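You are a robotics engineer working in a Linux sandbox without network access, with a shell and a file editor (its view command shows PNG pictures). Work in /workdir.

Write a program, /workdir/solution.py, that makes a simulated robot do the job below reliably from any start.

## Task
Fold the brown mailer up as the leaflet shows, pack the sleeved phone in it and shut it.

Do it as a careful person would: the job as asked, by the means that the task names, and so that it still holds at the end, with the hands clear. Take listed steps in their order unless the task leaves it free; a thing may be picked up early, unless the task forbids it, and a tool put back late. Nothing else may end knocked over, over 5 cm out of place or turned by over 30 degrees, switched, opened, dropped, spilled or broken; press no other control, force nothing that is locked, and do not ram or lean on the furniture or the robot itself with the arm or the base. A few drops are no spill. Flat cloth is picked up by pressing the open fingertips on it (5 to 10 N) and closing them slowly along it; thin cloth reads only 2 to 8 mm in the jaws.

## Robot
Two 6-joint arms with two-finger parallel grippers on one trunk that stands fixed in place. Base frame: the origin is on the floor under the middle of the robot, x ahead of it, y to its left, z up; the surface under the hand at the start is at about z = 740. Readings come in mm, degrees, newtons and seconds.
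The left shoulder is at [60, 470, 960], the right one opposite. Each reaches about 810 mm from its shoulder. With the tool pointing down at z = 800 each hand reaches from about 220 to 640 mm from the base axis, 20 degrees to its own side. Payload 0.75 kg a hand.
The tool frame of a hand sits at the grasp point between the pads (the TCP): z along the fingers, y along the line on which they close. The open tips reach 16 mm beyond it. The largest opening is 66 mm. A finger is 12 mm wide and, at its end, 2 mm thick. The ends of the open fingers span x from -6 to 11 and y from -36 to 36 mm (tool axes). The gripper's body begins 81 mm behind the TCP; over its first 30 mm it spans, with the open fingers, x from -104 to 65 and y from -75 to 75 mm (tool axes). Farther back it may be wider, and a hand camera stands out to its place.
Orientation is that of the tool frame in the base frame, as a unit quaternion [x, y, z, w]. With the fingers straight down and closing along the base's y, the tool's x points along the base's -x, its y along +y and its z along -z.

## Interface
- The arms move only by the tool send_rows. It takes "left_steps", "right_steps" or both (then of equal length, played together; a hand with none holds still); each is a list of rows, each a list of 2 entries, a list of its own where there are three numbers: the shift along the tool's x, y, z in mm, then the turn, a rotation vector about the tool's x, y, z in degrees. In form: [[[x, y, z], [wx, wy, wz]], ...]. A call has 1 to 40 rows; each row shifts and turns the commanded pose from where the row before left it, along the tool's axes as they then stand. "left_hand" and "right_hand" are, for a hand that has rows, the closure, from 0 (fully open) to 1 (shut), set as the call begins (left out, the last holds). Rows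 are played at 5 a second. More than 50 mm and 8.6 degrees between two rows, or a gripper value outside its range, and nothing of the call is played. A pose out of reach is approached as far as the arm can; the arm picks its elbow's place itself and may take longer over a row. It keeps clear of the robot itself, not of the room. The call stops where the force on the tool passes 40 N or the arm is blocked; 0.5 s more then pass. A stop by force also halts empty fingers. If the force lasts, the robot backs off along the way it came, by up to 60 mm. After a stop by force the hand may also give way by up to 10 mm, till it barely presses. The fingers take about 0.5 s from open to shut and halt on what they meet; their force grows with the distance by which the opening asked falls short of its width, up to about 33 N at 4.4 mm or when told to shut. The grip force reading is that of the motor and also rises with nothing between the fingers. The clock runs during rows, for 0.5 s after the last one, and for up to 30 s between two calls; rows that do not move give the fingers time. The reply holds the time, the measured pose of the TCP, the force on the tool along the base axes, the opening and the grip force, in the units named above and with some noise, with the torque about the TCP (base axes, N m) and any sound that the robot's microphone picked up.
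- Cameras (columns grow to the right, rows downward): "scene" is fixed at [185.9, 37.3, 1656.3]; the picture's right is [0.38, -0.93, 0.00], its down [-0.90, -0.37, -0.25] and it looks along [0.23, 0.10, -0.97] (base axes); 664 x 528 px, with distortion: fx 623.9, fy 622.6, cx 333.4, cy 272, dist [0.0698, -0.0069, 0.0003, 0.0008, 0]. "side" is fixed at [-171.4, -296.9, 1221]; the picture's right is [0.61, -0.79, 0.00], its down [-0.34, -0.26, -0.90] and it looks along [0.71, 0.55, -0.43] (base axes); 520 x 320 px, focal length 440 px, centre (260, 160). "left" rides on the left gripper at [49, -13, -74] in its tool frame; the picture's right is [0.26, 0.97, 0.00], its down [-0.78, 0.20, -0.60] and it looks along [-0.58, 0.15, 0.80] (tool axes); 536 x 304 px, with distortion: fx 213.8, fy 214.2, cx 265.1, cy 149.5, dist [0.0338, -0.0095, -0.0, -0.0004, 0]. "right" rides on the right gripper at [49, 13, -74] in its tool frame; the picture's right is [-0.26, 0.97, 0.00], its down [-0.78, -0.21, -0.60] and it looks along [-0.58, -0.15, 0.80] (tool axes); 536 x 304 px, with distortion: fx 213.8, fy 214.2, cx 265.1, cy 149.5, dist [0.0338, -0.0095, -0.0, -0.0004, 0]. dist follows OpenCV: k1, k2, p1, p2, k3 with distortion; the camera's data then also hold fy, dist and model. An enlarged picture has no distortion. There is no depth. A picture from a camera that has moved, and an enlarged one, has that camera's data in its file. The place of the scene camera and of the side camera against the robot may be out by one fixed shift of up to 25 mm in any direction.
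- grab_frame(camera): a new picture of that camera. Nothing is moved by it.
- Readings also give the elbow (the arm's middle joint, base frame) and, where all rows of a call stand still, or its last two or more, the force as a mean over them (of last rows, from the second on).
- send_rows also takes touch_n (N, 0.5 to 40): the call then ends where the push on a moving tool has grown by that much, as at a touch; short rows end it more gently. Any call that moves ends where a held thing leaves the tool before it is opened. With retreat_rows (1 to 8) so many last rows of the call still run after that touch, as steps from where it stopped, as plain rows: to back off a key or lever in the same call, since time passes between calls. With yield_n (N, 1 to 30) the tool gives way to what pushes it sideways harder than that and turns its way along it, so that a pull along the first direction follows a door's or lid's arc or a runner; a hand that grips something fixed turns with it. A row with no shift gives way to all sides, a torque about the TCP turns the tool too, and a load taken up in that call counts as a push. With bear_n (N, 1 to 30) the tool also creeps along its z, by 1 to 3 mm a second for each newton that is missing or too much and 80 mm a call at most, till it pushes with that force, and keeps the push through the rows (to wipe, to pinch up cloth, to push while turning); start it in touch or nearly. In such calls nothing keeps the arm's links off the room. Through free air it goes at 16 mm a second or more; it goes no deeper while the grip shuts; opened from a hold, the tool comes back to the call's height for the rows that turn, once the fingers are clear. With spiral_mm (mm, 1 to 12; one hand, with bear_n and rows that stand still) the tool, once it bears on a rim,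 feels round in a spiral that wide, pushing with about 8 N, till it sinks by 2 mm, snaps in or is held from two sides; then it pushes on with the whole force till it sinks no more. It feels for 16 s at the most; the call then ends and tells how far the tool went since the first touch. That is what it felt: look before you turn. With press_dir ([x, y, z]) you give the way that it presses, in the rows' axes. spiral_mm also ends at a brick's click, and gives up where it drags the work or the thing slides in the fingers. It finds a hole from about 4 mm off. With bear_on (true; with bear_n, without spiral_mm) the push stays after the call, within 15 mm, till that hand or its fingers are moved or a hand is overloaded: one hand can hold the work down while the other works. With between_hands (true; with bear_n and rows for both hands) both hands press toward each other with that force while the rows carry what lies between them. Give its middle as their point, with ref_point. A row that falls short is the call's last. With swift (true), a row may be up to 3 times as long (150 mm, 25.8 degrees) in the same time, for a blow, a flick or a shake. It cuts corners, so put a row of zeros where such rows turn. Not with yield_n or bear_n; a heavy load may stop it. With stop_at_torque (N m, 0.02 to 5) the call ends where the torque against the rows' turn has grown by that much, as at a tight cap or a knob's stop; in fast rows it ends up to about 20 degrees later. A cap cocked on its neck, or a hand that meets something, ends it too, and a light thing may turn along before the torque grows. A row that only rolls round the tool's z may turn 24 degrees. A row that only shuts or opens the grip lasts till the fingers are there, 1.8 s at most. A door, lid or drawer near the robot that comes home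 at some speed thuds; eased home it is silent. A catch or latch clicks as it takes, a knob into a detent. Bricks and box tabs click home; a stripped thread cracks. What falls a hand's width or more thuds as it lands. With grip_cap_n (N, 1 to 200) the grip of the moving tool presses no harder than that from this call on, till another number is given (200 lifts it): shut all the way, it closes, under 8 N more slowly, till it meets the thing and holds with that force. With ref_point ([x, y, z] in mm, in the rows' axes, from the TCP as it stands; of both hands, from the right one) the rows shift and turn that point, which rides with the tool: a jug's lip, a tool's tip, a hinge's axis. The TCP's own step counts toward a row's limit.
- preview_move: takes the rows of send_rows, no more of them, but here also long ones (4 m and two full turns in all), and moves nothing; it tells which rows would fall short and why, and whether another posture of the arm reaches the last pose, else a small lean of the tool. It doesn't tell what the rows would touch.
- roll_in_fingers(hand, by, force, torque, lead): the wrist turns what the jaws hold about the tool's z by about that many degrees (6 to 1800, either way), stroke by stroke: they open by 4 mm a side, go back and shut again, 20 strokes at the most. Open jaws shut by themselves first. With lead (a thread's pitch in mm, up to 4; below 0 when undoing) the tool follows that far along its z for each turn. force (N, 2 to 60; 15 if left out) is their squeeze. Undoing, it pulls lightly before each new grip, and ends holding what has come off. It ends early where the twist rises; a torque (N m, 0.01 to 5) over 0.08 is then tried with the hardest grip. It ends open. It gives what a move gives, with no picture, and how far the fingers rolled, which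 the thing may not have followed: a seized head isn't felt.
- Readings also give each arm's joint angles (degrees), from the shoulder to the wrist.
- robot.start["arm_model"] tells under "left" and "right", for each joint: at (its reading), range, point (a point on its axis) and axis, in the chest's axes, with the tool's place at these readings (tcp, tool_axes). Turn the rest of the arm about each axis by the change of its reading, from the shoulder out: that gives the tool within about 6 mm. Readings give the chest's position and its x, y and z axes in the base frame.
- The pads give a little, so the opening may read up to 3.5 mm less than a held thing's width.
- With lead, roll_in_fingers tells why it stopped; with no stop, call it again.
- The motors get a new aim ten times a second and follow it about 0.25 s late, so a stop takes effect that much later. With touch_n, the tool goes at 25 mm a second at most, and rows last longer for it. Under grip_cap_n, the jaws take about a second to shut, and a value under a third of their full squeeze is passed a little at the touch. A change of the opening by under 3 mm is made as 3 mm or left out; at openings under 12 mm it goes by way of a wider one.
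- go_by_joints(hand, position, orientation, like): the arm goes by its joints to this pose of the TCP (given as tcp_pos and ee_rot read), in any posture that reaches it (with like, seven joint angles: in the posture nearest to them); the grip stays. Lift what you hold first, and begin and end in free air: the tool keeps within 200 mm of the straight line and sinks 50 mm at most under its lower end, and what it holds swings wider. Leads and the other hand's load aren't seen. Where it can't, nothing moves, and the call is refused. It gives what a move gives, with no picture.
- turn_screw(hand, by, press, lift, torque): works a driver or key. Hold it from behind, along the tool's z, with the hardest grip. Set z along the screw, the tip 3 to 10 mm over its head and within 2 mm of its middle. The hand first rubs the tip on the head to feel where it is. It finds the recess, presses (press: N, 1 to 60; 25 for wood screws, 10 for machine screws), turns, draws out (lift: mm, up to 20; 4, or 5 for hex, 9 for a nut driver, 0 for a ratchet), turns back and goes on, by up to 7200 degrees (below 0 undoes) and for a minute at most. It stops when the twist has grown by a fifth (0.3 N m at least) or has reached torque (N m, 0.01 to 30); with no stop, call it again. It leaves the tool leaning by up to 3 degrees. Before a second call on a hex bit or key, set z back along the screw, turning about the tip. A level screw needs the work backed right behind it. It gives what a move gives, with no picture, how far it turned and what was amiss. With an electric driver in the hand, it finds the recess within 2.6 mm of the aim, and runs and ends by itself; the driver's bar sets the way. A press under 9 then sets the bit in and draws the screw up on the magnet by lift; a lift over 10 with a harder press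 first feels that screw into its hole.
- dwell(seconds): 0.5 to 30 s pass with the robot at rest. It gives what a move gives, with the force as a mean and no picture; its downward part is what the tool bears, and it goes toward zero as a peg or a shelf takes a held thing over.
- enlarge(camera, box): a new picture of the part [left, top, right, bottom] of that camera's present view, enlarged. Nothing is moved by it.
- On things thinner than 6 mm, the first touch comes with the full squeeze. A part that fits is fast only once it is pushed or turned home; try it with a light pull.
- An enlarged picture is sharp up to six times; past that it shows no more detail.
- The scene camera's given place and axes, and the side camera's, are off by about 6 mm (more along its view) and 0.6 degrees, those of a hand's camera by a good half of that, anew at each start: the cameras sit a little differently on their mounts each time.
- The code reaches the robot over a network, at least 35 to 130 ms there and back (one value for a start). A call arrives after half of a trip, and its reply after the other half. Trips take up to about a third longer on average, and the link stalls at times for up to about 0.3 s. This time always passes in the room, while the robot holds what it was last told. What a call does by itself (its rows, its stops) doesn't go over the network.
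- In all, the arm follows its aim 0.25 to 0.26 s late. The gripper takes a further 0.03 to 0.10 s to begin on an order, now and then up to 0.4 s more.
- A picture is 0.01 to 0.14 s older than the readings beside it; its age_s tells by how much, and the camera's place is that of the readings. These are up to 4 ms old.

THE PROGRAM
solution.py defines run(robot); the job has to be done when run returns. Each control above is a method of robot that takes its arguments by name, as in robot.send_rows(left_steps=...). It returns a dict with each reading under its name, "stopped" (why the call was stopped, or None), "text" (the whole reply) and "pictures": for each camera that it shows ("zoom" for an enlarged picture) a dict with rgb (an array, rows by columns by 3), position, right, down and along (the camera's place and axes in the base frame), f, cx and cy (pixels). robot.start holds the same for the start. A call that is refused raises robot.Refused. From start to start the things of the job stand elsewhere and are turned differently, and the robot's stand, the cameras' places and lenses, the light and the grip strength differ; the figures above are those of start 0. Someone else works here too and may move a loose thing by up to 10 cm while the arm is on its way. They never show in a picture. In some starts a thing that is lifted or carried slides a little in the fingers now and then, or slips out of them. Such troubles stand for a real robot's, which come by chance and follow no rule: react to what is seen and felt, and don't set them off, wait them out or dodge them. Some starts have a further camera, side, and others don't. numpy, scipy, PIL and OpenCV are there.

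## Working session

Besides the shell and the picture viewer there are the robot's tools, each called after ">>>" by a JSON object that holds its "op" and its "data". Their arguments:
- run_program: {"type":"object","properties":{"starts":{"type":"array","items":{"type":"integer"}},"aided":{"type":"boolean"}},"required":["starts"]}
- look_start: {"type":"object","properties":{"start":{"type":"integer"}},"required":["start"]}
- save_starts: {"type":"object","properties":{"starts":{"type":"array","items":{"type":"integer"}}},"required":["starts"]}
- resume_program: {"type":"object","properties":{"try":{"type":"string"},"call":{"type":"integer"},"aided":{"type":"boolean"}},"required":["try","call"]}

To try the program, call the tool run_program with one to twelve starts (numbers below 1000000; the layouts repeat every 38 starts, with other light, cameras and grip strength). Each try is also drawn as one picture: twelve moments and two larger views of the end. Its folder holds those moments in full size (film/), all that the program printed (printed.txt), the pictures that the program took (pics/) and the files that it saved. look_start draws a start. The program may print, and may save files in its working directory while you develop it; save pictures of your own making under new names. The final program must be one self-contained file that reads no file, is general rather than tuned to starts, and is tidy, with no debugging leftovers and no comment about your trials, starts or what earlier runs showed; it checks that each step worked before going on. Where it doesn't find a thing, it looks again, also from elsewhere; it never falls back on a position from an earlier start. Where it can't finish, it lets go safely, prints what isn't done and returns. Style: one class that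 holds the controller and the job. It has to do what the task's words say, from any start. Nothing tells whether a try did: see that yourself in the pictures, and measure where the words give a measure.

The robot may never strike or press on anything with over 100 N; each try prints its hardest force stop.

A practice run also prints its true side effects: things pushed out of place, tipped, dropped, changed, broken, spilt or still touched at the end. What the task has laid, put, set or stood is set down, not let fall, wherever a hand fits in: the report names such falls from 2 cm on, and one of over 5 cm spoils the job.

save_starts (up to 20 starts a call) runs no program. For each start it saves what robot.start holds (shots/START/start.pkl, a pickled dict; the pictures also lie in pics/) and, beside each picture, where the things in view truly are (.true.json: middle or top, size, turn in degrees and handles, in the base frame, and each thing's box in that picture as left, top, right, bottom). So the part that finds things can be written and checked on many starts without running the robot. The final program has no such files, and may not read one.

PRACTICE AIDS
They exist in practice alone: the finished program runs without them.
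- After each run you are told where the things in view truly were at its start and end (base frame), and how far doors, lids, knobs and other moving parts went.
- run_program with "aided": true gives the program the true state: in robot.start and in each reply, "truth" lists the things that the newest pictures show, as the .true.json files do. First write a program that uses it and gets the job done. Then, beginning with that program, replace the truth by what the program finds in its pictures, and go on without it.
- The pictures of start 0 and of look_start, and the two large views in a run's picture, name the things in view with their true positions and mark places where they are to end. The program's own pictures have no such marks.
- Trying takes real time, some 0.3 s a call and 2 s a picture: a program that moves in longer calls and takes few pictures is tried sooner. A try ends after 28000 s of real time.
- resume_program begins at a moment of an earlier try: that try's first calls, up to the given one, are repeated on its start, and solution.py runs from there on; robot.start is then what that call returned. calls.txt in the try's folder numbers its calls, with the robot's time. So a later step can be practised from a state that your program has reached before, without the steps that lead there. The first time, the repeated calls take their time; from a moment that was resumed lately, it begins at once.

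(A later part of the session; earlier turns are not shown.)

```bash
cd /workdir; ls; wc -l src/*.py; cat src/g_job.py
```

```text
dev
leaf.png
m0.png
m1.png
m2.png
montage.py
ortho.png
pics
runs
shots
solution.py
src
src_137
src_140
src_ctx12
src_ctx14
src_ctx15
src_ctx16a
src_ctx16b
src_ctx17
src_ctx18
src_ctx19
start0
v.png
v2.png
view
  294 src/a_base.py
  305 src/b_vision.py
  250 src/c_motion.py
  206 src/d_look.py
  437 src/e_ops.py
  162 src/f_lid.py
  291 src/g_job.py
    4 src/z_tail.py
 1949 total

    # ------------------------------------------------------------ the job

    def attempt(self, what, done, step, look, tries=8):
        """Repeat a step, and look at its result, till it has worked."""
        for number in range(tries):
            if done():
                return
            if number:
                print(f'{what}: once more')
            try:
                step()
            except (Trouble, self.robot.Refused) as trouble:
                print(f'{what}: {trouble}')
                self.withdraw()
            look()
        if not done():
            raise GiveUp(f'could not {what}')

    def fold(self, what, creases, least, step, dragged=()):
        """Bend some creases till their angles add up to enough; others may be dragged along."""
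        self.attempt(what, lambda: sum(self.angle[name] for name in creases) >= least, step,
                     lambda: self.look(*creases, *dragged))

    def station(self, x, y, mm=14, degrees=5):
        """Bring the mailer to a place where its lid points away from the robot:
        by its front wall with one hand or the other, if the lid leaves room for that, else with both hands."""
        def step():
            route, wall = self.route(goal), inv(self.box) @ self.frame('front')
            rightward = wrap(yaw_of(self.box) + 90) > 30 or y < self.box[1, 3] - 20
            for hand in HANDS[::-1] if rightward else HANDS:
                track, room = self.grip_track(hand, apply(wall, (END[hand] * 30, -78, MID)), 0, route)
                if room > 0 and self.lid_edge(self.angle['back'])[0] < 27 and hand not in failed:
                    failed.add(hand)
                    self.carry(hand, track)
                    failed.clear()
                    break
            else:
                failed.clear()
                self.tow(route)
            self.box = goal

        failed = set()
        goal, = self.keep_clear([on_table(x, y, -90)], self.angle)
        self.attempt('move the mailer', lambda: near(self.box, goal, mm, degrees), step, self.look)

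    def park_tray(self):
        """Slide the tray aside, out of the way of the flaps."""
        def goal():
            width = apply(self.tray, TRAY)[:, 1].max() - self.tray[1, 3]
            x, y = np.clip(self.tray[0, 3], 360, 400), min(self.tray[1, 3], -222 - width)
            return on_table(x, y, yaw_of(self.tray))

        def step():
            self.find_phone()
            if not self.tray_moved:
                self.tray_place = self.tray
            phone = [(x, y, 0) for x in (-28, 0, 28) for y in np.linspace(-63, 63, 9)]
            self.carry_tray(goal(), np.vstack([apply(self.phone, phone), apply(self.box, EDGE_POINT)]))
            self.tray_moved = True

        self.find_tray()
        self.tray_place = self.tray
        self.attempt('slide the tray aside', lambda: near(self.tray, goal(), 14, 14), step, self.find_tray)

    def lay_blank(self, mm, degrees):
        """Bring the flat blank to the middle of the table, with its lid to the left."""
        goal, = self.keep_clear([on_table(345, 8, 0)], {'front': 90})
        self.attempt('lay the blank ready', lambda: near(self.box, goal, mm, degrees),
                     lambda: self.slide_blank(goal), self.find_blank, 16)

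    def prepare(self):
        """Learn the room and the arms, clear the middle of the table and lay the blank there."""
        for hand in sorted(HANDS, key=lambda hand: -SIDE[hand] * self.where(hand)[1, 3]):
            self.jump(hand, self.rest_pose(hand))
        self.find_blank()
        self.find_limits()
        self.survey(1)
        self.find_limits()
        self.park_tray()
        self.find_blank()
        self.lay_blank(12, 4)
        self.survey(3)

    def raise_walls(self):
        """Stand the front and back walls up. The tuck flap is tipped up too, as a handle for the back wall."""
        def lift_front():
            self.lay_blank(26, 8)
            hand = 'left' if self.box[1, 3] > 45 else 'right'
            self.pry(hand, (SIDE[hand] * 45, -HALF_WIDTH), 90, 90, WALL)

        def lift_tuck():
            self.pry('left', (0, TUCK_CREASE), -90, -90, TUCK)

        def raise_front():
            self.hold('left', (0, 0, CARD), aim(-90, 45))
            self.raise_flap('right', (-25, -HALF_WIDTH), 90, aim(90, 48, 90), lambda angle: span((WALL,), (angle,)),
                            self.angle['front'], 145, 6.2)
            self.leave('left', 20)

        def lift_back():
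            self.hold('right', (0, 8, CARD), aim(90, 55))
            self.raise_flap('left', (0, HALF_WIDTH), -90, aim(-90, 48, -90), self.lid_edge,
                            self.angle['back'], 90, 1.6, overlap=20)
            self.leave('right', 20)

        def raise_back():
            nonlocal rounds
            self.station(318, np.clip(self.box[1, 3], 70, LANE), 12, 4)
            self.hold('right', (118, -6, CARD), aim(180, 43), 18)
            self.raise_back('left', 19 + rounds)
            self.leave('right', 10)
            rounds += 1

        rounds = 0
        self.fold('lift the front wall', ['front'], 8, lift_front)
        self.fold('lift the tuck flap', ['tuck'], 8, lift_tuck)
        self.fold('raise the front wall', ['front'], 78, raise_front, ['left front ear', 'right front ear'])
        self.fold('lift the back wall', ['back'], 30, lift_back)
        # A back wall that leans out tilts its ears up, and they would prop the tops of the side walls.
        self.attempt('raise the back wall', lambda: self.angle['back'] >= max(83, 89 - 2 * rounds), raise_back,
                     lambda: self.look('back', 'left back ear', 'right back ear'))

    def fold_ears(self):
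        """Fold the four ears in, while the other hand holds the mailer."""
        def step():
            self.station(368, 15, 16, 6)
            self.hold_side(OTHER[hand])
            push(hand)
            self.leave(OTHER[hand], 10)

        for hand in HANDS[::-1]:
            for wall, push in (('back', self.fold_back_ear), ('front', self.fold_front_ear)):
                ear = f'{hand} {wall} ear'
                self.angle[ear] = min(self.angle[ear], 0)   # raising a wall only bends its ears outward
                self.fold(f'fold the {ear}', [ear], 72, step)

    def fold_side(self, hand):
        """Stand a side flap up, roll it over the ears and latch its tabs in the base."""
        def look():
            self.look_at_side(hand)

        def total():
            return sum(self.angle[name] for name in flap)

        def rolled():
            return self.angle[f'{hand} outer'] >= 80

        def lift():
            self.station(350, 20 + s * 20)
            self.pry(hand, (s * INNER_CREASE, -8), 90 + s * 90, -s * 90, INNER, max(0, total()))

        def stand():
            nonlocal creased
            self.attempt(f'lift the {hand} side flap', lambda: total() >= 8, lift, look)
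            self.station(350, 20 + s * 20, 20, 6)
            self.hold(other, (-s * 32, -8, CARD), leaning(-s * 22, -5, -90), 0)
            self.raise_side(hand)
            self.leave(other, 10)
            creased = True

        def latch():
            nonlocal creased
            self.attempt(f'raise the {hand} side wall', lambda: rolled() or creased and total() >= 85, stand, look)
            self.station(350, 20 + s * 20, 20, 6)
            self.hold_side(other)
            if rolled():
                self.enter(hand, self.astride(hand, z=65), 34, out=60, up=30)
                self.glide(hand, self.astride(hand), 8)
            else:
                self.clicks = 0
                self.roll_over(hand)
            creased = False                                 # a wall that springs open has its top creased anew
            self.pinch_wall(hand)
            self.seat_tabs(hand)
            self.leave(other, 10)

        def press_home():
            nonlocal pressed
            self.hold(hand, (s * 81, 0, 46), aim(90 + s * 90, 32), 40, 20)
            self.leave(hand, 10)
            pressed = True

        s, other, flap = END[hand], OTHER[hand], SIDE_FLAP[hand]
        creased = pressed = False
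        self.attempt(f'latch the {hand} side wall', lambda: rolled() and self.clicks >= 2, latch, look)
        for name in flap + [f'{hand} front ear', f'{hand} back ear']:
            self.angle[name] = 90
            self.fixed.add(name)
        self.attempt(f'press the {hand} side wall home', lambda: pressed, press_home, self.look)

    def fold_sides(self):
        for hand in HANDS[::-1]:
            self.fold_side(hand)

    def pack_phone(self):
        """Bring the mailer near the tray and move the phone into it."""
        def inside():
            return (abs(apply(inv(self.box), self.phone[:3, 3])[:2]) < (30, 28)).all()

        def step():
            self.station(365, -5)
            self.find_phone(170)
            self.pack('right')

        def look():
            self.look()
            self.find_phone()

        self.find_phone()
        self.attempt('pack the phone', inside, step, look)

    def is_shut(self):
        return self.angle['lid'] >= 86 and self.angle['tuck'] >= 78

    def shut_lid(self):
        """Bend the wings and the tuck flap of the lid, and shut it with all three inside."""
        def wing():
            self.station(365, 0, 25, 8)
            self.clamp_lid(OTHER[hand])
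            self.fold_wing(hand)
            self.unclamp(OTHER[hand])

        def bend():
            self.station(370, -8, 14, 6)
            self.bend_tuck('right', next(angles))

        def lower():
            self.station(370, -8, 18, 7)
            self.hold('left', (-89, -27, RIM), aim(0, 45), 30)
            self.lower_lid('right')

        def shut():
            self.station(366, -8, 30, 12)
            if self.angle['lid'] <= LID_CAUGHT:
                self.hold_hinge('left')
                self.look('lid')
                self.tuck_in('right')
            else:
                self.hold('right', (20, -30, RIM), aim(180, 60), 40, 10)
                self.wait(10)
                self.leave('right', 10)

        angles = itertools.count(94, 4)
        for hand in HANDS:
            self.fold(f'bend the {hand} wing', [f'{hand} wing'], 78, wing)
        self.look('tuck', 'lid')
        self.fold('bend the tuck flap', ['tuck'], 41, bend, ['lid'])
        self.fold('lower the lid', ['lid'], 28, lower)
        self.attempt('shut the lid', self.is_shut, shut, lambda: self.look('lid', 'tuck'))

    def return_tray(self):
        """Slide the mailer out of the tray's place, and the tray back."""
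        def make_room():
            goal = on_table(self.box[0, 3], clear + 15, yaw_of(self.box))
            self.drag({'left': self.finger_track('left', (0, 0, 47), between(self.box, goal))}, 10)
            self.box = goal

        def home():
            half_turns = round((yaw_of(self.tray) - yaw_of(self.tray_place)) / 180)
            return self.tray_place @ pose(turn=rot(z=180 * half_turns))

        clear = apply(self.tray_place, TRAY)[:, 1].max() + 140
        self.attempt('slide the mailer aside', lambda: self.box[1, 3] > clear, make_room, self.look)
        self.find_tray()
        self.attempt('slide the tray back', lambda: near(self.tray, home(), 14, 14),
                     lambda: self.carry_tray(home(), self.box[None, :3, 3]), self.find_tray)

    def inspect(self):
        self.look('lid', 'tuck')
        if not self.is_shut():
            raise Trouble('the lid has come open')

    def run(self):
        """Do the whole job; if it cannot be finished, let go and tell what is left."""
        stages = {'make room for the work': self.prepare,
                  'raise the front and back walls': self.raise_walls,
                  'fold the ears in': self.fold_ears,
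                  'latch the side walls': self.fold_sides,
                  'pack the phone': self.pack_phone,
                  'shut the lid': self.shut_lid,
                  'put the tray back': self.return_tray,
                  'see that the lid stays shut': self.inspect}
        try:
            for what, stage in list(stages.items()):
                stage()
                del stages[what]
            print('The phone is packed and the mailer is shut.')
        except Exception as trouble:
            print(f'Gave up: {trouble}. Not done: {", ".join(stages)}.')
            self.withdraw()
```

```bash
cd /workdir; cat src/e_ops.py
```

```text
    # ------------------------------------------------------------ holding and sliding things

    def at(self, position, axes, point=TIP):
        """Tool pose from a position and axes in the mailer's frame."""
        return self.box @ place(position, axes, point)

    def along(self, vector):
        """A vector or axes of the mailer's frame in base axes."""
        return self.box[:3, :3] @ np.asarray(vector, float)

    def frame(self, name, **angles):
        """The frame of a panel, with some creases at other angles than they now have."""
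        return panel_frames(self.box, {**self.angle, **angles})[name]

    def latched(self, hand):
        return f'{hand} outer' in self.fixed

    def hold(self, hand, position, axes, opening=OPEN, force=14):
        """Hold the mailer down with the fingertips, at a position in its frame."""
        corners = [np.array([u, v * (opening / 2 + 2), TIP[2]]) for u in (-2.5, 9.5) for v in (-1, 1)]
        low = min((axes @ corner)[2] for corner in corners)
        self.contact[hand] = np.mean([corner for corner in corners if (axes @ corner)[2] < low + .1], axis=0)
        target = self.at(position, axes, self.contact[hand])
        self.enter(hand, above(target, 50), opening)
        self.press(hand, target, force)

    def hold_side(self, hand):
        """Hold the mailer down by the side flap next to a hand, be it flat or latched."""
        s = END[hand]
        self.hold(hand, (s * 90.5, 0, RIM) if self.latched(hand) else (s * 112, 0, CARD), aim(90 + s * 90, 45), 40)

    def keep_clear(self, poses, angles):
        """Poses of the mailer, shifted to keep its raised parts off the robot's stand and all of it off the
        leaflet. Where it is too narrow between the two, they are taken to a lane farther left."""
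        def limits(box):
            x, y, z = apply(box, outline).T
            most = (np.interp(y, ACROSS, self.far) + LEAFLET_LEAN * (z - TABLE) - x).min() - 10
            return (STAND_FRONT - 4 - x[z > TABLE + 20]).max(initial=-200), most

        def aside(lane):
            return [pose((0, max(0, lane - box[1, 3]), 0)) @ box for box in poses]

        def cost(lane):
            return lane + 20 * max(0, *(least - most for least, most in map(limits, aside(lane))))

        outline = carried(frame_stack(np.eye(4), angles)[EDGE_PANEL], EDGE_POINT)
        rightmost = round(min(LANE, *(box[1, 3] for box in poses)))
        poses = aside(min(range(LANE, rightmost - 11, -10), key=cost))
        return [pose((max(least, min(0, most)), 0, 0)) @ box for box, (least, most) in zip(poses, map(limits, poses))]

    def route(self, goal):
        """Poses that turn the mailer about its middle on its way to a goal."""
        middle = pose(BLANK_MIDDLE)
        poses = self.keep_clear([p @ inv(middle) for p in between(self.box @ middle, goal @ middle)], self.angle)
        legs = [(a, b) for a, b in zip([self.box] + poses, poses + [goal]) if not near(a, b, 1, .2)]
        return [self.box] + [p for a, b in legs for p in between(a, b, 12, 4)[1:]]

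    def best_lean(self, hand, spot, route):
        """The lean of a hand that leaves most room while it stays on a spot of the mailer, and that room."""
        probes = np.linspace(0, len(route) - 1, 4).astype(int)
        rooms = {lean: min(12, self.room(hand, self.finger_track(hand, spot, route, lean, probes)))
                 for lean in (8, 16, 26, 36)}
        return max(rooms.items(), key=lambda item: item[1])

    def finger_track(self, hand, spot, route, lean=None, picks=None):
        """Tool poses that keep the fingertips on a spot of the mailer along a route, or some picks of it."""
        lean = lean or self.best_lean(hand, spot, route)[0]
        boxes, midway = route if picks is None else [route[i] for i in picks], yaw_of(route[len(route) // 2])
        places = [(apply(box, spot), wrap(yaw_of(box) - midway)) for box in boxes]
        return [place(position, upright(hand, position, heading, lean)) for position, heading in places]

    def slide_blank(self, goal):
        """Drag the flat blank with both hands toward a goal, as far as one hold allows.
        Where only one hand reaches it, that hand pulls it closer."""
        def usable(hand):
            return [spot for spot in spots if min(apply(box, spot)[0] for box in route) > self.edge + 20
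                    and self.best_lean(hand, spot, route)[1] > 5]

        def drag(holds):
            self.drag({hand: self.finger_track(hand, spot, route) for hand, spot in holds})

        inside = cv2.erode(np.uint8(BLANK > 0), square(57), borderValue=0)
        spots = [(x, y, CARD) for x in range(-168, 169, 28) for y in range(-84, 226, 28)
                 if inside[2 * (y + BLANK_CORNER[1]), 2 * (x + BLANK_CORNER[0])]]
        whole, turn = self.route(goal), abs(wrap(yaw_of(goal) - yaw_of(self.box)))
        for part in np.array([1, .7, .4, .2]) * min(1, 75 / max(1, turn)):
            route = whole[:max(2, round(part * len(whole)))]
            middle = route[len(route) // 2]
            gaps = {pair: apply(middle, pair[0]) - apply(middle, pair[1])
                    for pair in itertools.product(*map(usable, HANDS))}
            pairs = [(min(gap[1], 280) - .5 * abs(gap[0]), pair) for pair, gap in gaps.items() if gap[1] > 200]
            if pairs:
                drag(zip(HANDS, max(pairs)[1]))
                return
        route = self.route(pose(apply(goal, BLANK_MIDDLE) - apply(self.box, BLANK_MIDDLE)) @ self.box)
        choices = [(norm(spot - BLANK_MIDDLE), (hand, spot)) for hand in HANDS for spot in usable(hand)]
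        if not choices:
            raise Trouble('the blank is out of reach')
        drag([min(choices)[1]])

    def tow(self, route):
        """Drag the mailer along a route with a hand on each of its side flaps."""
        tracks = {}
        for hand, s in END.items():
            spot = (s * 88, -6, 52) if self.latched(hand) else (s * 112, -6, 7)
            ways = [[box @ place(spot, aim(90 + s * turn, 44)) for box in route] for turn in (90, 110, 130)]
            tracks[hand] = max(ways, key=lambda track: min(4, self.room(hand, track)))
        self.drag(tracks, 9, 0)

    def drag(self, tracks, force=7, opening=12):
        """Press on the mailer and slide it, each hand along its track, to the end or till a fingertip drops off."""
        def height(hand):
            return apply(self.where(hand), TIP)[2]

        for hand, track in tracks.items():
            self.contact[hand] = TIP
            self.enter(hand, above(track[0], 30), opening, out=50, up=60)
            self.press(hand, track[0], force)
        for first in range(0, min(map(len, tracks.values())) - 1, 6):
            commands, heights = {}, {hand: height(hand) for hand in tracks}
            for hand, track in tracks.items():
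                lift = heights[hand] - apply(track[first], TIP)[2]
                poses = [above(target, lift) for target in track[first:first + 7]]
                moves = np.diff([p[:3, 3] for p in poses], axis=0)
                forces = [force * (.6 * move / max(1, norm(move)) - (0, 0, 1)) for move in moves]
                path = [self.solve(hand, p) for p in poses[1:]]
                commands[hand] = self.commands(hand, path + path[-1:], forces + forces[-1:])
            self.send(commands)
            if any(height(hand) < heights[hand] - 2 for hand in tracks):
                break
        self.dbg('dragged', 'left')
        self.dbg('dragged', 'right')
        for hand in tracks:
            self.set_gate(hand, 50, 90)
            self.leave(hand, up=25)

    def grip_track(self, hand, spot, azimuth, route):
        """Tool poses that hold a thing by a wall, at a spot in its frame, along a route, and the room they leave."""
        def tool(thing, heading, lean):
            position = apply(thing, spot)
            return place(position, upright(hand, position, yaw_of(thing) + heading, lean))

        tracks = [[tool(thing, azimuth + turn, lean) for thing in route] for lean in (0, 6, 12) for turn in (0, 180)]
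        return max(((track, min(12, self.room(hand, track))) for track in tracks), key=lambda way: way[1])

    def carry(self, hand, track, squeeze=15, opening=30):
        """Take a thing by a wall and slide it along a track."""
        self.enter(hand, above(track[0], 50), opening, out=60, up=50)
        self.glide(hand, track[0], 10)
        self.stay(hand, 7, grip=0, grip_cap_n=squeeze)
        self.dbg('gripped', hand)
        self.follow(hand, track)
        self.stay(hand, 4, grip=opening - 6, grip_cap_n=FULL_SQUEEZE)
        self.shift(hand, (0, 0, 50), 12)
        self.set_gate(hand, 80, 50)
        self.leave(hand)

    def carry_tray(self, goal, avoid):
        """Slide the tray by a side of its rim that is well away from some points."""
        def merit(grip):
            spot = apply(self.tray, grip[0])
            return min(norm(avoid[:, :2] - spot[:2], axis=1).min(), 40) + grip[1] / 6 - .05 * spot[1]

        grips = [((x * 63, y * 93, 5.5), 90 * abs(x)) for x, y in ((1, 0), (-1, 0), (0, 1), (0, -1))]
        track, _ = self.grip_track('right', *max(grips, key=merit), between(self.tray, goal))
        self.carry('right', track, 30, 24)

    # ------------------------------------------------------------ bending flaps

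    def pry(self, hand, crease, inward, roll, width, lifted=0):
        """Pinch a flat flap between its edge and a fingertip behind its crease, and tip it up off the table.
        `crease` is a point on the crease, `inward` the azimuth from the flap's edge toward it, and `lifted` the angle
        that the flap has already. The hand first rocks from one fingertip to the other, to get both down."""
        def tilt(angle):
            return place(pivot, self.along(aim(inward, 90 + angle, roll)), self.contact[hand])

        def heights():
            return apply(self.where(hand), [fingertip(finger, opening) for finger in (inner, -inner)])[:, 2]

        def gripping():
            return self.reply[hand + '_gripper_force'] > 3

        way = np.array([cos(inward), sin(inward), 0])
        inner, opening = np.sign(aim(inward, 90, roll)[:, 1] @ way), width + 11
        weight, squeeze = PRY_EFFORTS[self.slips % len(PRY_EFFORTS)]
        self.slips += 1
        self.contact[hand] = fingertip(inner, opening)
        start = self.at((*crease, CARD) + 4 * way, aim(inward, 91, roll), self.contact[hand])
        self.enter(hand, above(start, 30), opening, out=60)
        self.press(hand, start, 16)
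        self.dbg('pressed', hand)
        pivot, inner_height = apply(self.wanted(hand), self.contact[hand]), heights()[0]
        self.follow(hand, [above(tilt(a), opening * sin(max(0, -4 - a))) for a in steps(1, -8, 1.5)])
        touch_heights, level = (inner_height, heights()[1]), -8
        for _ in range(2):
            level -= math.degrees((np.diff(heights() - touch_heights)[0] + .2) / opening)
            self.glide(hand, tilt(level), 2, 1)
        self.stay(hand, 9, self.along(3 * way - (0, 0, weight)), grip=width - 12, grip_cap_n=squeeze)
        self.dbg('pinched', hand)
        if self.opening(hand) < width - 8:
            raise Trouble('the fingers missed the edge of the flap')
        self.contact[hand] = fingertip(inner, self.opening(hand))
        last = level + 3
        self.follow(hand, [tilt(a) for a in steps(level, last, .3)])
        self.dbg('lifted', hand)
        for angle, seconds in ((23, 4), (31, 9)):
            ahead = [a for a in steps(last, angle + level - lifted, .6) if self.room(hand, [tilt(a)]) > 1]
            if ahead and gripping():
                self.follow(hand, [tilt(a) for a in ahead])
                self.dbg('lifted', hand)
                self.wait(seconds)
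                last = ahead[-1]
        if gripping():
            self.slips = 0
        self.dbg('held', hand)
        self.follow(hand, [tilt(a) for a in steps(last, last / 2, 2)])
        self.bear(hand, (0, 0, -2), 3)
        self.stay(hand, 3, (0, 0, 3), grip=opening, grip_cap_n=FULL_SQUEEZE)
        self.force[hand] = NO_FORCE
        self.back_off(hand, 40, 10)
        self.leave(hand)

    def raise_flap(self, hand, crease, inward, axes, edge, first, last, force, opening=30, overlap=7, further=None):
        """Get a finger behind the edge of a flap and carry the flap round its crease, from one angle to another.
        `edge` gives the edge's span for an angle. `further` may go on from there, and gives the way back."""
        def at(angle):
            slope = max(angle, dip)
            a, z = edge(angle) - MID * np.array([sin(angle), cos(angle)])
            tip = min(overlap, (z - 4.5) / sin(dip))
            return self.at((*crease, z - tip * sin(slope)) + (a + tip * cos(slope)) * way, axes, point)

        way = np.array([cos(inward), sin(inward), 0])
        outer = -np.sign(axes[:, 1] @ (way + (0, 0, 1)))
        dip = atan2(-outer * axes[:, 1] @ way, -outer * axes[2, 1])
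        self.contact[hand] = point = fingertip(outer, opening)
        axis, size = self.along(way), max(3, 250 / norm(edge(0)))
        outside = pose(-40 * axis) @ at(first)
        self.enter(hand, above(outside, 15 + overlap), opening, out=30)
        self.glide(hand, above(outside, 7), 8)
        self.creep(hand, at(first), 4, 1, NO_FORCE, 3, touch_n=20)
        self.dbg('under', hand)
        angles = steps(first, last, size)
        forces = [force * min(1, (a - first) / 12) * (sin(a) * axis + (0, 0, cos(a))) for a in angles]
        extra = self.bend(hand, [at(a) for a in angles], forces, 4)
        self.follow(hand, [pose(extra) @ at(last)])
        self.dbg('there', hand)
        way_back = further() if further else []
        self.wait(12)
        self.dbg('held', hand)
        self.stay(hand, 3, NO_FORCE)
        for target in way_back + [at(last)]:
            self.glide(hand, target, 8, 3)
        self.follow(hand, [at(a) for a in steps(last, max(first, .5 * last), size)])
        self.shift(hand, -15 * axis + (0, 0, 10))
        self.dbg('off', hand)
        self.shift(hand, (0, 0, 15 + overlap))
        self.set_gate(hand, 60, 60)
        self.leave(hand)

    def push_round(self, hand, name, spot, axes, last, force, finger=0, opening=0):
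        """Push a flap round its crease, past where it is to stand, and let it spring back.
        `axes` gives the tool's axes for an angle of the flap."""
        def frame(angle):
            return self.frame(name, **{name: angle})

        def at(angle):
            return touching(frame(angle), spot, self.along(axes(angle)), finger, opening)

        first = self.angle[name]
        start = at(first - 17)
        self.contact[hand] = fingertip(finger, opening)
        self.enter(hand, start @ pose((0, 0, -45)), 2 * opening, out=60, up=50)
        self.glide(hand, start, 10, touch_n=20)
        self.stay(hand, 3, grip=opening)
        angles = steps(first - 17, last, 6)
        forces = [force * np.clip((a - first) / 30, 0, 1) * frame(a)[:3, 2] for a in angles]
        extra = self.bend(hand, [at(a) for a in angles], forces, 4)
        self.follow(hand, [pose(extra) @ at(last)])
        self.wait(10)
        self.dbg('held', hand)
        self.force[hand] = NO_FORCE
        self.follow(hand, [at(a) for a in steps(last, .47 * last, 6)])
        self.back_off(hand, 45, 25)
        self.dbg('off', hand)
        self.set_gate(hand, 60, 50)
        self.leave(hand)

    def fold_front_ear(self, hand):
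        """Straddle the ear and push it low down, so that the wall is not tipped in and the ear does not dig in."""
        def axes(angle):
            heading = -90 - s * np.interp(angle, (-90, -40, 10, 80), (150, 90, 90, 0))
            return leaning(s * np.interp(angle, (10, 80), (0, 8)), np.interp(angle, (50, 120), (-6, 0)), heading)

        s = END[hand]
        self.push_round(hand, f'{hand} front ear', (s * 128, -65, 0), axes, 147, 2, s, 24)

    def fold_back_ear(self, hand):
        """Push the ear from the side, under the wing of the lid."""
        def axes(angle):
            return leaning(s * 44, np.interp(angle, (100, 150), (0, -10)), -90)

        s = END[hand]
        self.push_round(hand, f'{hand} back ear', (s * 128, 70, 0), axes, 148, 2)

    def lid_edge(self, back):
        """The span of the tuck flap's edge for an angle of the back wall."""
        return span((WALL, LID, TUCK), (back, self.angle['lid'], self.angle['tuck']))

    def raise_back(self, hand, force):
        """Carry the back wall over by the edge of the lid, then bear on the wall itself."""
        def further():
            stops = [touching(self.frame(name, back=136), (-10, y, 0), self.along(axes))
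                     for name, y in (('lid', 170), ('back', 93))]
            for stop in stops:
                self.creep(hand, stop, 6, 1, (0, 0, -2), 3)
            self.bear(hand, force * self.along((0, -.35, -.94)), 5)
            self.wait(12)
            self.dbg('borne', hand)
            return stops[::-1]

        axes = aim(-5, 58)
        self.raise_flap(hand, (-10, HALF_WIDTH), -90, axes, self.lid_edge, self.angle['back'], 134, 1.5,
                        opening=0, overlap=22, further=further)

    def raise_side(self, hand):
        """Carry a side flap up against the ears and over, and set its top crease under the back of a finger."""
        def edge(total):
            return span((WALL, TOP, INNER), [np.interp(total, totals, crease) for crease in shapes.T])

        def axes(lean):
            return leaning(s * lean, 0, -90 + s * 10)

        def further():
            self.contact[hand] = back = np.array([3.5, -np.sign(axes(52)[2, 1]) * 25.4, -6])
            self.creep(hand, self.at((s * 86.5, -14, 49), axes(52), back), 3, 2, self.along((-s * 2, 0, -8)), 2)
            self.bear(hand, self.along((-s * 7, 0, -27)), 5)
            self.dbg('borne', hand)
            return []

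        s = END[hand]
        _, top, inner = loose = [self.angle[name] for name in SIDE_FLAP[hand]]
        shapes = np.array([loose, (90, top + 8, inner + 6), (90, max(60, top + 9), max(45, inner + 7))])
        totals = shapes.sum(1)
        self.raise_flap(hand, (s * HALF_LENGTH, -14), 90 + s * 90, axes(42), edge, totals[0], totals[2], 3.5,
                        overlap=16, further=further)

    # ------------------------------------------------------------ latching a side wall

    def roll_over(self, hand):
        """Roll the top of a side flap over the ears, till the double wall stands between the fingers.
        The flap's shape is told by the total of its three creases' angles."""
        def shape(total):
            return [np.interp(total, (first, 205, 232, 270), crease) for crease in shapes.T]

        def touch(total):
            lengths = (WALL, TOP, np.interp(total, (215, 245), (24, 36)))
            return span(lengths, shape(total)) - MID * np.array([sin(total), cos(total)])

        def push(total):
            return sin(total) * inward + (0, 0, cos(total))

        def at(total, lean=22, opening=48):
            a, z = touch(total)
            return self.at((s * (HALF_LENGTH - a), -8, z), leaning(s * lean, -7, -90), fingertip(inner, opening))

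        s = END[hand]
        inward, inner = self.along((-s, 0, 0)), -s * np.sign(leaning(0, 0, -90)[0, 1])
        loose = np.array([self.angle[name] for name in SIDE_FLAP[hand]])
        first = min(200, loose.sum())
        tight = np.minimum(90, loose + (205 - first) * np.array([.45, .4, .15]))
        shapes = np.array([loose, tight, (90, 90, 52), (90, 90, 90)])
        self.contact[hand] = fingertip(inner, 48)
        self.enter(hand, pose(-22 * inward + (0, 0, 30)) @ at(first), 48, out=30, up=40)
        self.glide(hand, pose(-22 * push(first)) @ at(first), 8)
        self.glide(hand, at(first), 6)
        totals = steps(first, 205, 6)
        forces = [4 * min(1, 1.3 * (total - first) / (205 - first)) * push(total) for total in totals]
        self.bend(hand, [at(total) for total in totals], forces, 3)
        for total, lean, down in ((205, 20, 4), (218, 16, 4), (232, 10, 4), (245, 0, 3)):
            a, z = touch(total)
            opening = max((a - wall[0] + MID) * cos(lean) + (z - wall[1]) * sin(lean)
                          for wall in (span((r,), shape(total)[:1]) for r in (z - 28 * sin(lean), WALL)))
            self.force[hand] = (90 - tight[0]) / 8 * inward - (0, 0, down)
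            self.glide(hand, at(total, lean, opening), 3, 2, grip=opening + 2)
            self.dbg(f'roll {total}', hand)
        if apply(self.where(hand) - self.wanted(hand), TIP)[2] > 14:
            raise Trouble('the flap has jammed on the ears')

    def astride(self, hand, lean=0, z=15):
        """Tool pose with a side wall between the fingers."""
        s = END[hand]
        return self.at((s * (90.5 - .2 * abs(lean)), -8, z), leaning(s * lean, -7, -90))

    def pinch_wall(self, hand):
        """Pinch a double wall. Its tabs rub over the base, so the hand rocks to lift the inner wall along;
        once they are over their slots, the fingers ease off and stroke the wall down."""
        self.contact[hand], self.force[hand] = TIP, NO_FORCE
        for squeeze in (15, 18, 22, 28):
            self.glide(hand, self.astride(hand, -5, 14), 2, 2, grip=0, grip_cap_n=8)
            self.dbg('leant', hand)
            self.stay(hand, 5, grip=0, grip_cap_n=squeeze)
            self.dbg('pinched', hand)
            self.glide(hand, self.astride(hand, 6, 16), 1, 1)
            self.dbg('rocked', hand)
            if self.opening(hand) < 11.5:
                break
        else:
            raise Trouble('the double wall did not close')
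        self.glide(hand, self.astride(hand, -3), 1, 1, grip=0, grip_cap_n=16)
        self.dbg('back', hand)
        for squeeze in (12, 9):
            self.stay(hand, 10, (0, 0, -18), grip=0, grip_cap_n=squeeze)
            self.dbg('pulled', hand)
        self.bear(hand, NO_FORCE, grip=26, grip_cap_n=FULL_SQUEEZE)
        self.dbg('opened', hand)
        self.shift(hand, (0, 0, 58), 12, grip=OPEN)

    def seat_tabs(self, hand):
        """Press the top of a double wall flat, and along it till both of its tabs have clicked."""
        s = END[hand]
        for y in (-4, 16, -26):
            top = self.at((s * 86.7, y, 49), leaning(s * 2, -14 - .3 * max(y, 0), -90))
            self.glide(hand, above(top, 18), grip=0)
            self.stay(hand, 3)
            if self.opening(hand) > 2:
                raise Trouble('the double wall has sprung open')
            self.press(hand, top, 14)
            self.stay(hand, 6, (0, 0, -22))
            self.dbg('pressed', hand)
            self.stay(hand, 3, NO_FORCE)
            self.shift(hand, (0, 0, 18), 12)
            self.dbg('seated', hand)
            if self.clicks >= 2:
                break
        self.set_gate(hand, 80, 60, top)
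        self.leave(hand)
```

```bash
cd /workdir; diff src/e_ops.py src_137/e_ops.py; diff src/g_job.py src_137/g_job.py; cat src/c_motion.py
```

```text
351,354c351,357
<         """Roll the top of a side flap over the ears, till the double wall stands between the fingers.
<         The flap's shape is told by the total of its three creases' angles."""
<         def shape(total):
<             return [np.interp(total, (first, 205, 232, 270), crease) for crease in shapes.T]
---
>         """Roll the top of a side flap over the ears, till the double wall stands between the fingers. One fingertip
>         tips the flap over, and the other stands the wall upright before the flap goes down, lest it land on the ears.
>         A shape of the flap is the angles of its three creases."""
>         def touch(shape):
>             total = sum(shape)
>             lengths = (WALL, TOP, np.interp(total, (215, 245), (27, 36)))
>             return span(lengths, shape) - MID * np.array([sin(total), cos(total)])
356,364c359,360
<         def touch(total):
<             lengths = (WALL, TOP, np.interp(total, (215, 245), (24, 36)))
<             return span(lengths, shape(total)) - MID * np.array([sin(total), cos(total)])
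< 
<         def push(total):
<             return sin(total) * inward + (0, 0, cos(total))
< 
<         def at(total, lean=22, opening=48):
<             a, z = touch(total)
---
>         def at(shape, lean=22, opening=37):
>             a, z = touch(shape)
366a363,365
>         def push(shape):
>             return sin(sum(shape)) * inward + (0, 0, cos(sum(shape)))
> 
370,388c369,385
<         first = min(200, loose.sum())
<         tight = np.minimum(90, loose + (205 - first) * np.array([.45, .4, .15]))
<         shapes = np.array([loose, tight, (90, 90, 52), (90, 90, 90)])
<         self.contact[hand] = fingertip(inner, 48)
<         self.enter(hand, pose(-22 * inward + (0, 0, 30)) @ at(first), 48, out=30, up=40)
<         self.glide(hand, pose(-22 * push(first)) @ at(first), 8)
<         self.glide(hand, at(first), 6)
<         totals = steps(first, 205, 6)
<         forces = [4 * min(1, 1.3 * (total - first) / (205 - first)) * push(total) for total in totals]
<         self.bend(hand, [at(total) for total in totals], forces, 3)
<         for total, lean, down in ((205, 20, 4), (218, 16, 4), (232, 10, 4), (245, 0, 3)):
<             a, z = touch(total)
<             opening = max((a - wall[0] + MID) * cos(lean) + (z - wall[1]) * sin(lean)
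<                           for wall in (span((r,), shape(total)[:1]) for r in (z - 28 * sin(lean), WALL)))
<             self.force[hand] = (90 - tight[0]) / 8 * inward - (0, 0, down)
<             self.glide(hand, at(total, lean, opening), 3, 2, grip=opening + 2)
<             self.dbg(f'roll {total}', hand)
<         if apply(self.where(hand) - self.wanted(hand), TIP)[2] > 14:
<             raise Trouble('the flap has jammed on the ears')
---
>         tipped = loose + max(0, 158 - loose.sum()) * np.array([.45, .45, .1])
>         self.contact[hand] = fingertip(inner, 37)
>         self.enter(hand, pose(-22 * inward + (0, 0, 30)) @ at(loose), 37, out=30, up=40)
>         self.glide(hand, pose(-22 * push(loose)) @ at(loose), 8)
>         self.glide(hand, at(loose), 6)
>         shapes = np.linspace(loose, tipped, 6)
>         self.bend(hand, [at(shape) for shape in shapes], [.4 * i * push(shape) for i, shape in enumerate(shapes)], 1)
>         shapes = np.linspace(tipped, (90, 67, 21), 10)[1:]
>         self.bend(hand, [at(shape) for shape in shapes], [(2 + .4 * i) * inward - (0, 0, 1) for i in range(9)], 3)
>         for shape, lean, ahead, down in (((90, 85, 30), 20, 4, 4), ((90, 88, 40), 16, 2, 4),
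>                                          ((90, 90, 52), 10, 1, 4), ((90, 90, 65), 0, 0, 3)):
>             opening = (touch(shape)[0] + MID) / cos(lean)
>             self.force[hand] = ahead * inward - (0, 0, down)
>             self.glide(hand, at(shape, lean, opening), 3, 2, grip=opening + 1)
>             self.dbg(f'roll {sum(shape)}', hand)
>             if apply(self.where(hand) - self.wanted(hand), TIP)[2] > 8:
>                 raise Trouble('the flap has jammed on the ears')


class MailerJob:
    """The controller of both arms and the job that they do."""

    def __init__(self, robot):
        self.robot = robot
        self.reply = robot.start
        self.zero = {h: np.zeros(6) for h in HANDS}         # true joint angles minus their readings
        self.mount = dict(CAMERA_MOUNT)                     # each hand's camera in its tool frame
        self.command = {}                                   # the pose that each arm was last told
        self.goal = {}                                      # the joint angles that it is meant to have
        self.heading = {}                                   # the way that each joint last turned
        self.force = {}                                     # the force that each tool is meant to push with
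        self.contact = {h: TIP for h in HANDS}              # the point of each tool that pushes
        self.gate = {h: None for h in HANDS}                # the way out for a hand that is at work
        for hand in HANDS:
            self.adopt(hand)
        self.surveys = []                                   # places of the blank, and the hands' shots of it
        self.scene_frame = None                             # where the scene camera truly is
        self.overview = None                                # its newest view
        self.edge = self.far = None                         # where the table begins, and how far ahead it is free
        self.box = self.tray = self.phone = None            # where the things were last seen
        self.tray_place, self.tray_moved = None, False      # where the tray belongs
        self.angle = dict.fromkeys(PANELS, 0.)              # the angle of each panel's crease
        self.fixed = {'base'}                               # panels that can turn no more
        self.clicks = 0                                     # tabs that were heard to latch
        self.slips = 0                                      # vain tries to tip the present flap up

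    # ------------------------------------------------------------ moving the arms

    def opening(self, hand):
        return self.reply[hand + '_opening']

    def read_pose(self, hand):
        return pose(self.reply[hand + '_tcp_pos'], Rotation.from_quat(self.reply[hand + '_ee_rot']).as_matrix())

    def joints(self, hand):
        """The true joint angles of an arm."""
        return joints_for(hand, self.read_pose(hand)) + self.zero[hand]

    def where(self, hand):
        """The true pose of a tool."""
        return tool_pose(hand, self.joints(hand))

    def wanted(self, hand):
        """The pose that a tool is meant to have."""
        return tool_pose(hand, self.goal[hand])

    def holding(self, hand):
        """The command that a stop leaves behind: the one that holds the sagging arm where it is."""
        q = self.joints(hand)
        return tool_pose(hand, q - self.zero[hand] + overdrive(hand, q, 0, NO_FORCE, TIP))

    def adopt(self, hand):
        """Go on from the measured pose."""
        self.command[hand], self.goal[hand] = self.holding(hand), self.joints(hand)
        self.heading[hand], self.force[hand] = np.zeros(6), NO_FORCE

    def solve(self, hand, target):
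        q = joints_for(hand, target)
        if leeway(q) < 0:
            raise Trouble(f'a joint of the {hand} arm would pass its range')
        return q

    def room(self, hand, poses):
        """How far some tool poses keep from the ends of the joints' ranges, the stand and the leaflet."""
        least = np.inf
        for target in poses:
            x, _, z = apply(target, GRIPPER).T
            stand = np.maximum(x - STAND_FRONT, z - STAND_TOP).min()
            leaflet = (self.far.min() + LEAFLET_LEAN * (z - TABLE) - x).min()
            try:
                least = min(least, leeway(joints_for(hand, target)), stand / 2, leaflet / 2)
            except Trouble:
                return -99
        return least

    def commands(self, hand, path, forces=None):
        """The poses to command for a path of joint angles, pushing with the given forces (base axes)."""
        poses = []
        for q, force in zip(path, forces or [self.force[hand]] * len(path)):
            if abs(q - self.goal[hand]).max() > 60:
                raise Trouble(f'the {hand} wrist would flip')
            self.heading[hand] = np.clip(self.heading[hand] + (q - self.goal[hand]) / .04, -1, 1)
            self.goal[hand], self.force[hand] = q, np.asarray(force, float)
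            extra = overdrive(hand, q, self.heading[hand], self.force[hand], self.contact[hand])
            poses.append(tool_pose(hand, q - self.zero[hand] + extra))
        return poses

    def take_rows(self, todo):
        """As many rows as one call takes toward some commanded poses, and the pose that each row leads to."""
        rows, origin = {hand + '_steps': [] for hand in todo[0]}, []
        for index, poses in enumerate(todo):
            changes = [inv(self.command[hand]) @ poses[hand] for hand in poses]
            parts = max(math.ceil(max(norm(c[:3, 3]) / 49, norm(rotvec(c[:3, :3])) / 8.5, 1)) for c in changes)
            if len(origin) + parts > 40:
                break
            origin += [index] * parts
            for (hand, target), change in zip(poses.items(), changes):
                shift, turn = change[:3, 3] / parts, rotvec(change[:3, :3]) / parts
                rows[hand + '_steps'] += [[(rot(*turn * i).T @ shift).tolist(), turn.tolist()] for i in range(parts)]
                self.command[hand] = target
        return rows, origin

    def send(self, commands, loaded=False, **options):
        """Play equally long lists of commanded poses for one hand or both. Card that slides
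        out of the jaws ends a call; unless the hand is loaded, the move then goes on."""
        todo = [dict(zip(commands, poses)) for poses in zip(*commands.values())]
        while todo:
            rows, origin = self.take_rows(todo)
            self.reply = self.robot.send_rows(**rows, **options)
            self.clicks += str(self.reply.get('heard')).count('click')
            cause = self.reply['stopped'] or next((key for key in self.reply if 'out of reach' in key), None)
            if not cause:
                todo = todo[origin[-1] + 1:]
            elif 'left the tool' in cause and not loaded:
                row = re.search(r'row (\d+)', cause)
                done = origin[min(int(row[1]), len(origin)) - 1] if row else origin[-1]
                todo = [{**self.command, **poses} for poses in todo[done:]]
                self.command = {hand: self.holding(hand) for hand in HANDS}
            else:
                for hand in HANDS:
                    self.adopt(hand)
                raise Trouble(cause)

    def play(self, hand, path, forces=None, grip=None, **options):
        """Go through joint angles, one a row; `grip` sets the opening."""
        if grip is not None:
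            options[hand + '_hand'] = 1 - grip / OPEN
        self.send({hand: self.commands(hand, path, forces)}, **options)

    def follow(self, hand, poses, forces=None, **options):
        """Go through tool poses and let the arm settle at the last."""
        path = [self.solve(hand, target) for target in poses]
        self.play(hand, path + path[-1:], forces and forces + forces[-1:], **options)

    def glide(self, hand, target, mm=25, degrees=7, **options):
        """Go straight to a pose, by so much a row."""
        self.follow(hand, line(self.wanted(hand), target, mm, degrees), **options)

    def shift(self, hand, vector, mm=25, **options):
        self.glide(hand, pose(vector) @ self.wanted(hand), mm, **options)

    def back_off(self, hand, distance, mm, **options):
        """Draw a hand back along its fingers."""
        self.shift(hand, -distance * self.wanted(hand)[:3, 2], mm, **options)

    def stay(self, hand, rows=4, force=None, **options):
        """Keep the pose while the force changes or the fingers move."""
        before = self.force[hand]
        after = before if force is None else np.array(force, float)
        forces = [before + (after - before) * min(1, (i + 1) / 3) for i in range(rows)]
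        self.play(hand, [self.goal[hand]] * rows, forces, **options)

    def bear(self, hand, force, rows=4, **options):
        """Push with a force from where the hand has come to rest."""
        self.goal[hand] = self.joints(hand)
        self.stay(hand, rows, force, **options)

    def press(self, hand, target, force):
        """Set the fingertips down where a pose has them touch, and bear on that surface."""
        self.glide(hand, above(target, 6), 10)
        self.glide(hand, above(target, -2), 2)
        for _ in range(3):
            self.bear(hand, (0, 0, -force))
            if self.reply[hand + '_ft_force'][2] > force + 2:
                break

    def bend(self, hand, poses, forces, calls, **options):
        """Follow poses against a load, in several calls, and make up for the arm's give after each.
        Gives the shift that was needed for that."""
        extra = np.zeros(3)
        for part in np.array_split(np.arange(len(poses)), calls):
            self.follow(hand, [pose(extra) @ poses[i] for i in part], [forces[i] for i in part], **options)
            short = apply(poses[part[-1]], self.contact[hand]) - apply(self.where(hand), self.contact[hand])
            extra = np.clip(extra + .7 * short, -10, 10)
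            self.dbg('bend', hand)
        return extra

    def creep(self, hand, target, mm, degrees, force, calls, **options):
        """Go straight to a pose with a steady push, making up for the arm's give."""
        way = line(self.wanted(hand), target, mm, degrees)
        self.bend(hand, way, [force] * len(way), calls, **options)

    def swing(self, hand, target, **options):
        """Go to a pose by the joints, through free air."""
        start, end = self.goal[hand], self.solve(hand, target)
        count = max(1, math.ceil((abs(end - start) / (6, 6, 6, 10, 8, 12)).max()))
        path = [start + (end - start) * t for t in steps(0, count, 1) / count] + [end]
        self.play(hand, path, [NO_FORCE] * len(path), **options)

    def jump(self, hand, target):
        """Go to a pose by the robot's own joint move, which also sets the command anew."""
        q = self.solve(hand, target)
        command = tool_pose(hand, q - self.zero[hand])
        self.reply = self.robot.go_by_joints(
            hand=hand, position=command[:3, 3].tolist(),
            orientation=Rotation.from_matrix(command[:3, :3]).as_quat().tolist(),
            like=np.insert(q - self.zero[hand], 2, 0).tolist())
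        self.adopt(hand)
        self.command[hand], self.goal[hand] = command, q

    def wait(self, seconds):
        self.reply = self.robot.dwell(seconds=seconds)

    def rest_pose(self, hand):
        """Out of the scene camera's way, with the hand's camera on the middle of the table."""
        return facing(np.array([240., 300 * SIDE[hand], 950]), (365, 0, 780), 0)

    def set_gate(self, hand, out, up, target=None):
        """Put a hand's way out above a pose, or else its own, and to its own side."""
        self.gate[hand] = pose((0, out * SIDE[hand], up)) @ (self.wanted(hand) if target is None else target)

    def enter(self, hand, target, opening, out=120, up=80):
        """Come to a pose near the work from above and from the hand's own side."""
        self.set_gate(hand, out, up, target)
        self.swing(hand, self.gate[hand], grip=opening)
        self.glide(hand, target)
        if self.gate[OTHER[hand]] is None:
            self.check_still()

    def leave(self, hand, up=0):
        """Lift off the work, go out by the gate, and rest."""
        if up:
            self.stay(hand, 3, NO_FORCE)
            self.shift(hand, (0, 0, up), 12)
        if self.gate[hand] is not None:
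            self.glide(hand, self.gate[hand])
            self.gate[hand] = None
        self.contact[hand] = TIP
        self.swing(hand, self.rest_pose(hand), grip=OPEN)
        self.jump(hand, self.rest_pose(hand))

    def withdraw(self):
        """Let go, draw both hands back along their fingers and rest them. A move that fails is passed over."""
        moves = (lambda: self.bear(hand, NO_FORCE, grip=min(OPEN, self.opening(hand) + 12), grip_cap_n=FULL_SQUEEZE),
                 lambda: self.back_off(hand, 15, 8),
                 lambda: self.back_off(hand, 40, 8, grip=OPEN),
                 lambda: self.shift(hand, (0, 90 * SIDE[hand], 70)),
                 lambda: self.jump(hand, self.rest_pose(hand)))
        for hand in sorted(HANDS, key=lambda hand: -self.where(hand)[2, 3]):
            self.gate[hand], self.contact[hand] = None, TIP
            if norm(self.where(hand)[:3, 3] - self.rest_pose(hand)[:3, 3]) < 25:
                continue
            for move in moves:
                try:
                    move()
                except (Trouble, self.robot.Refused) as trouble:
                    print(f'drawing the {hand} hand back: {trouble}')
```

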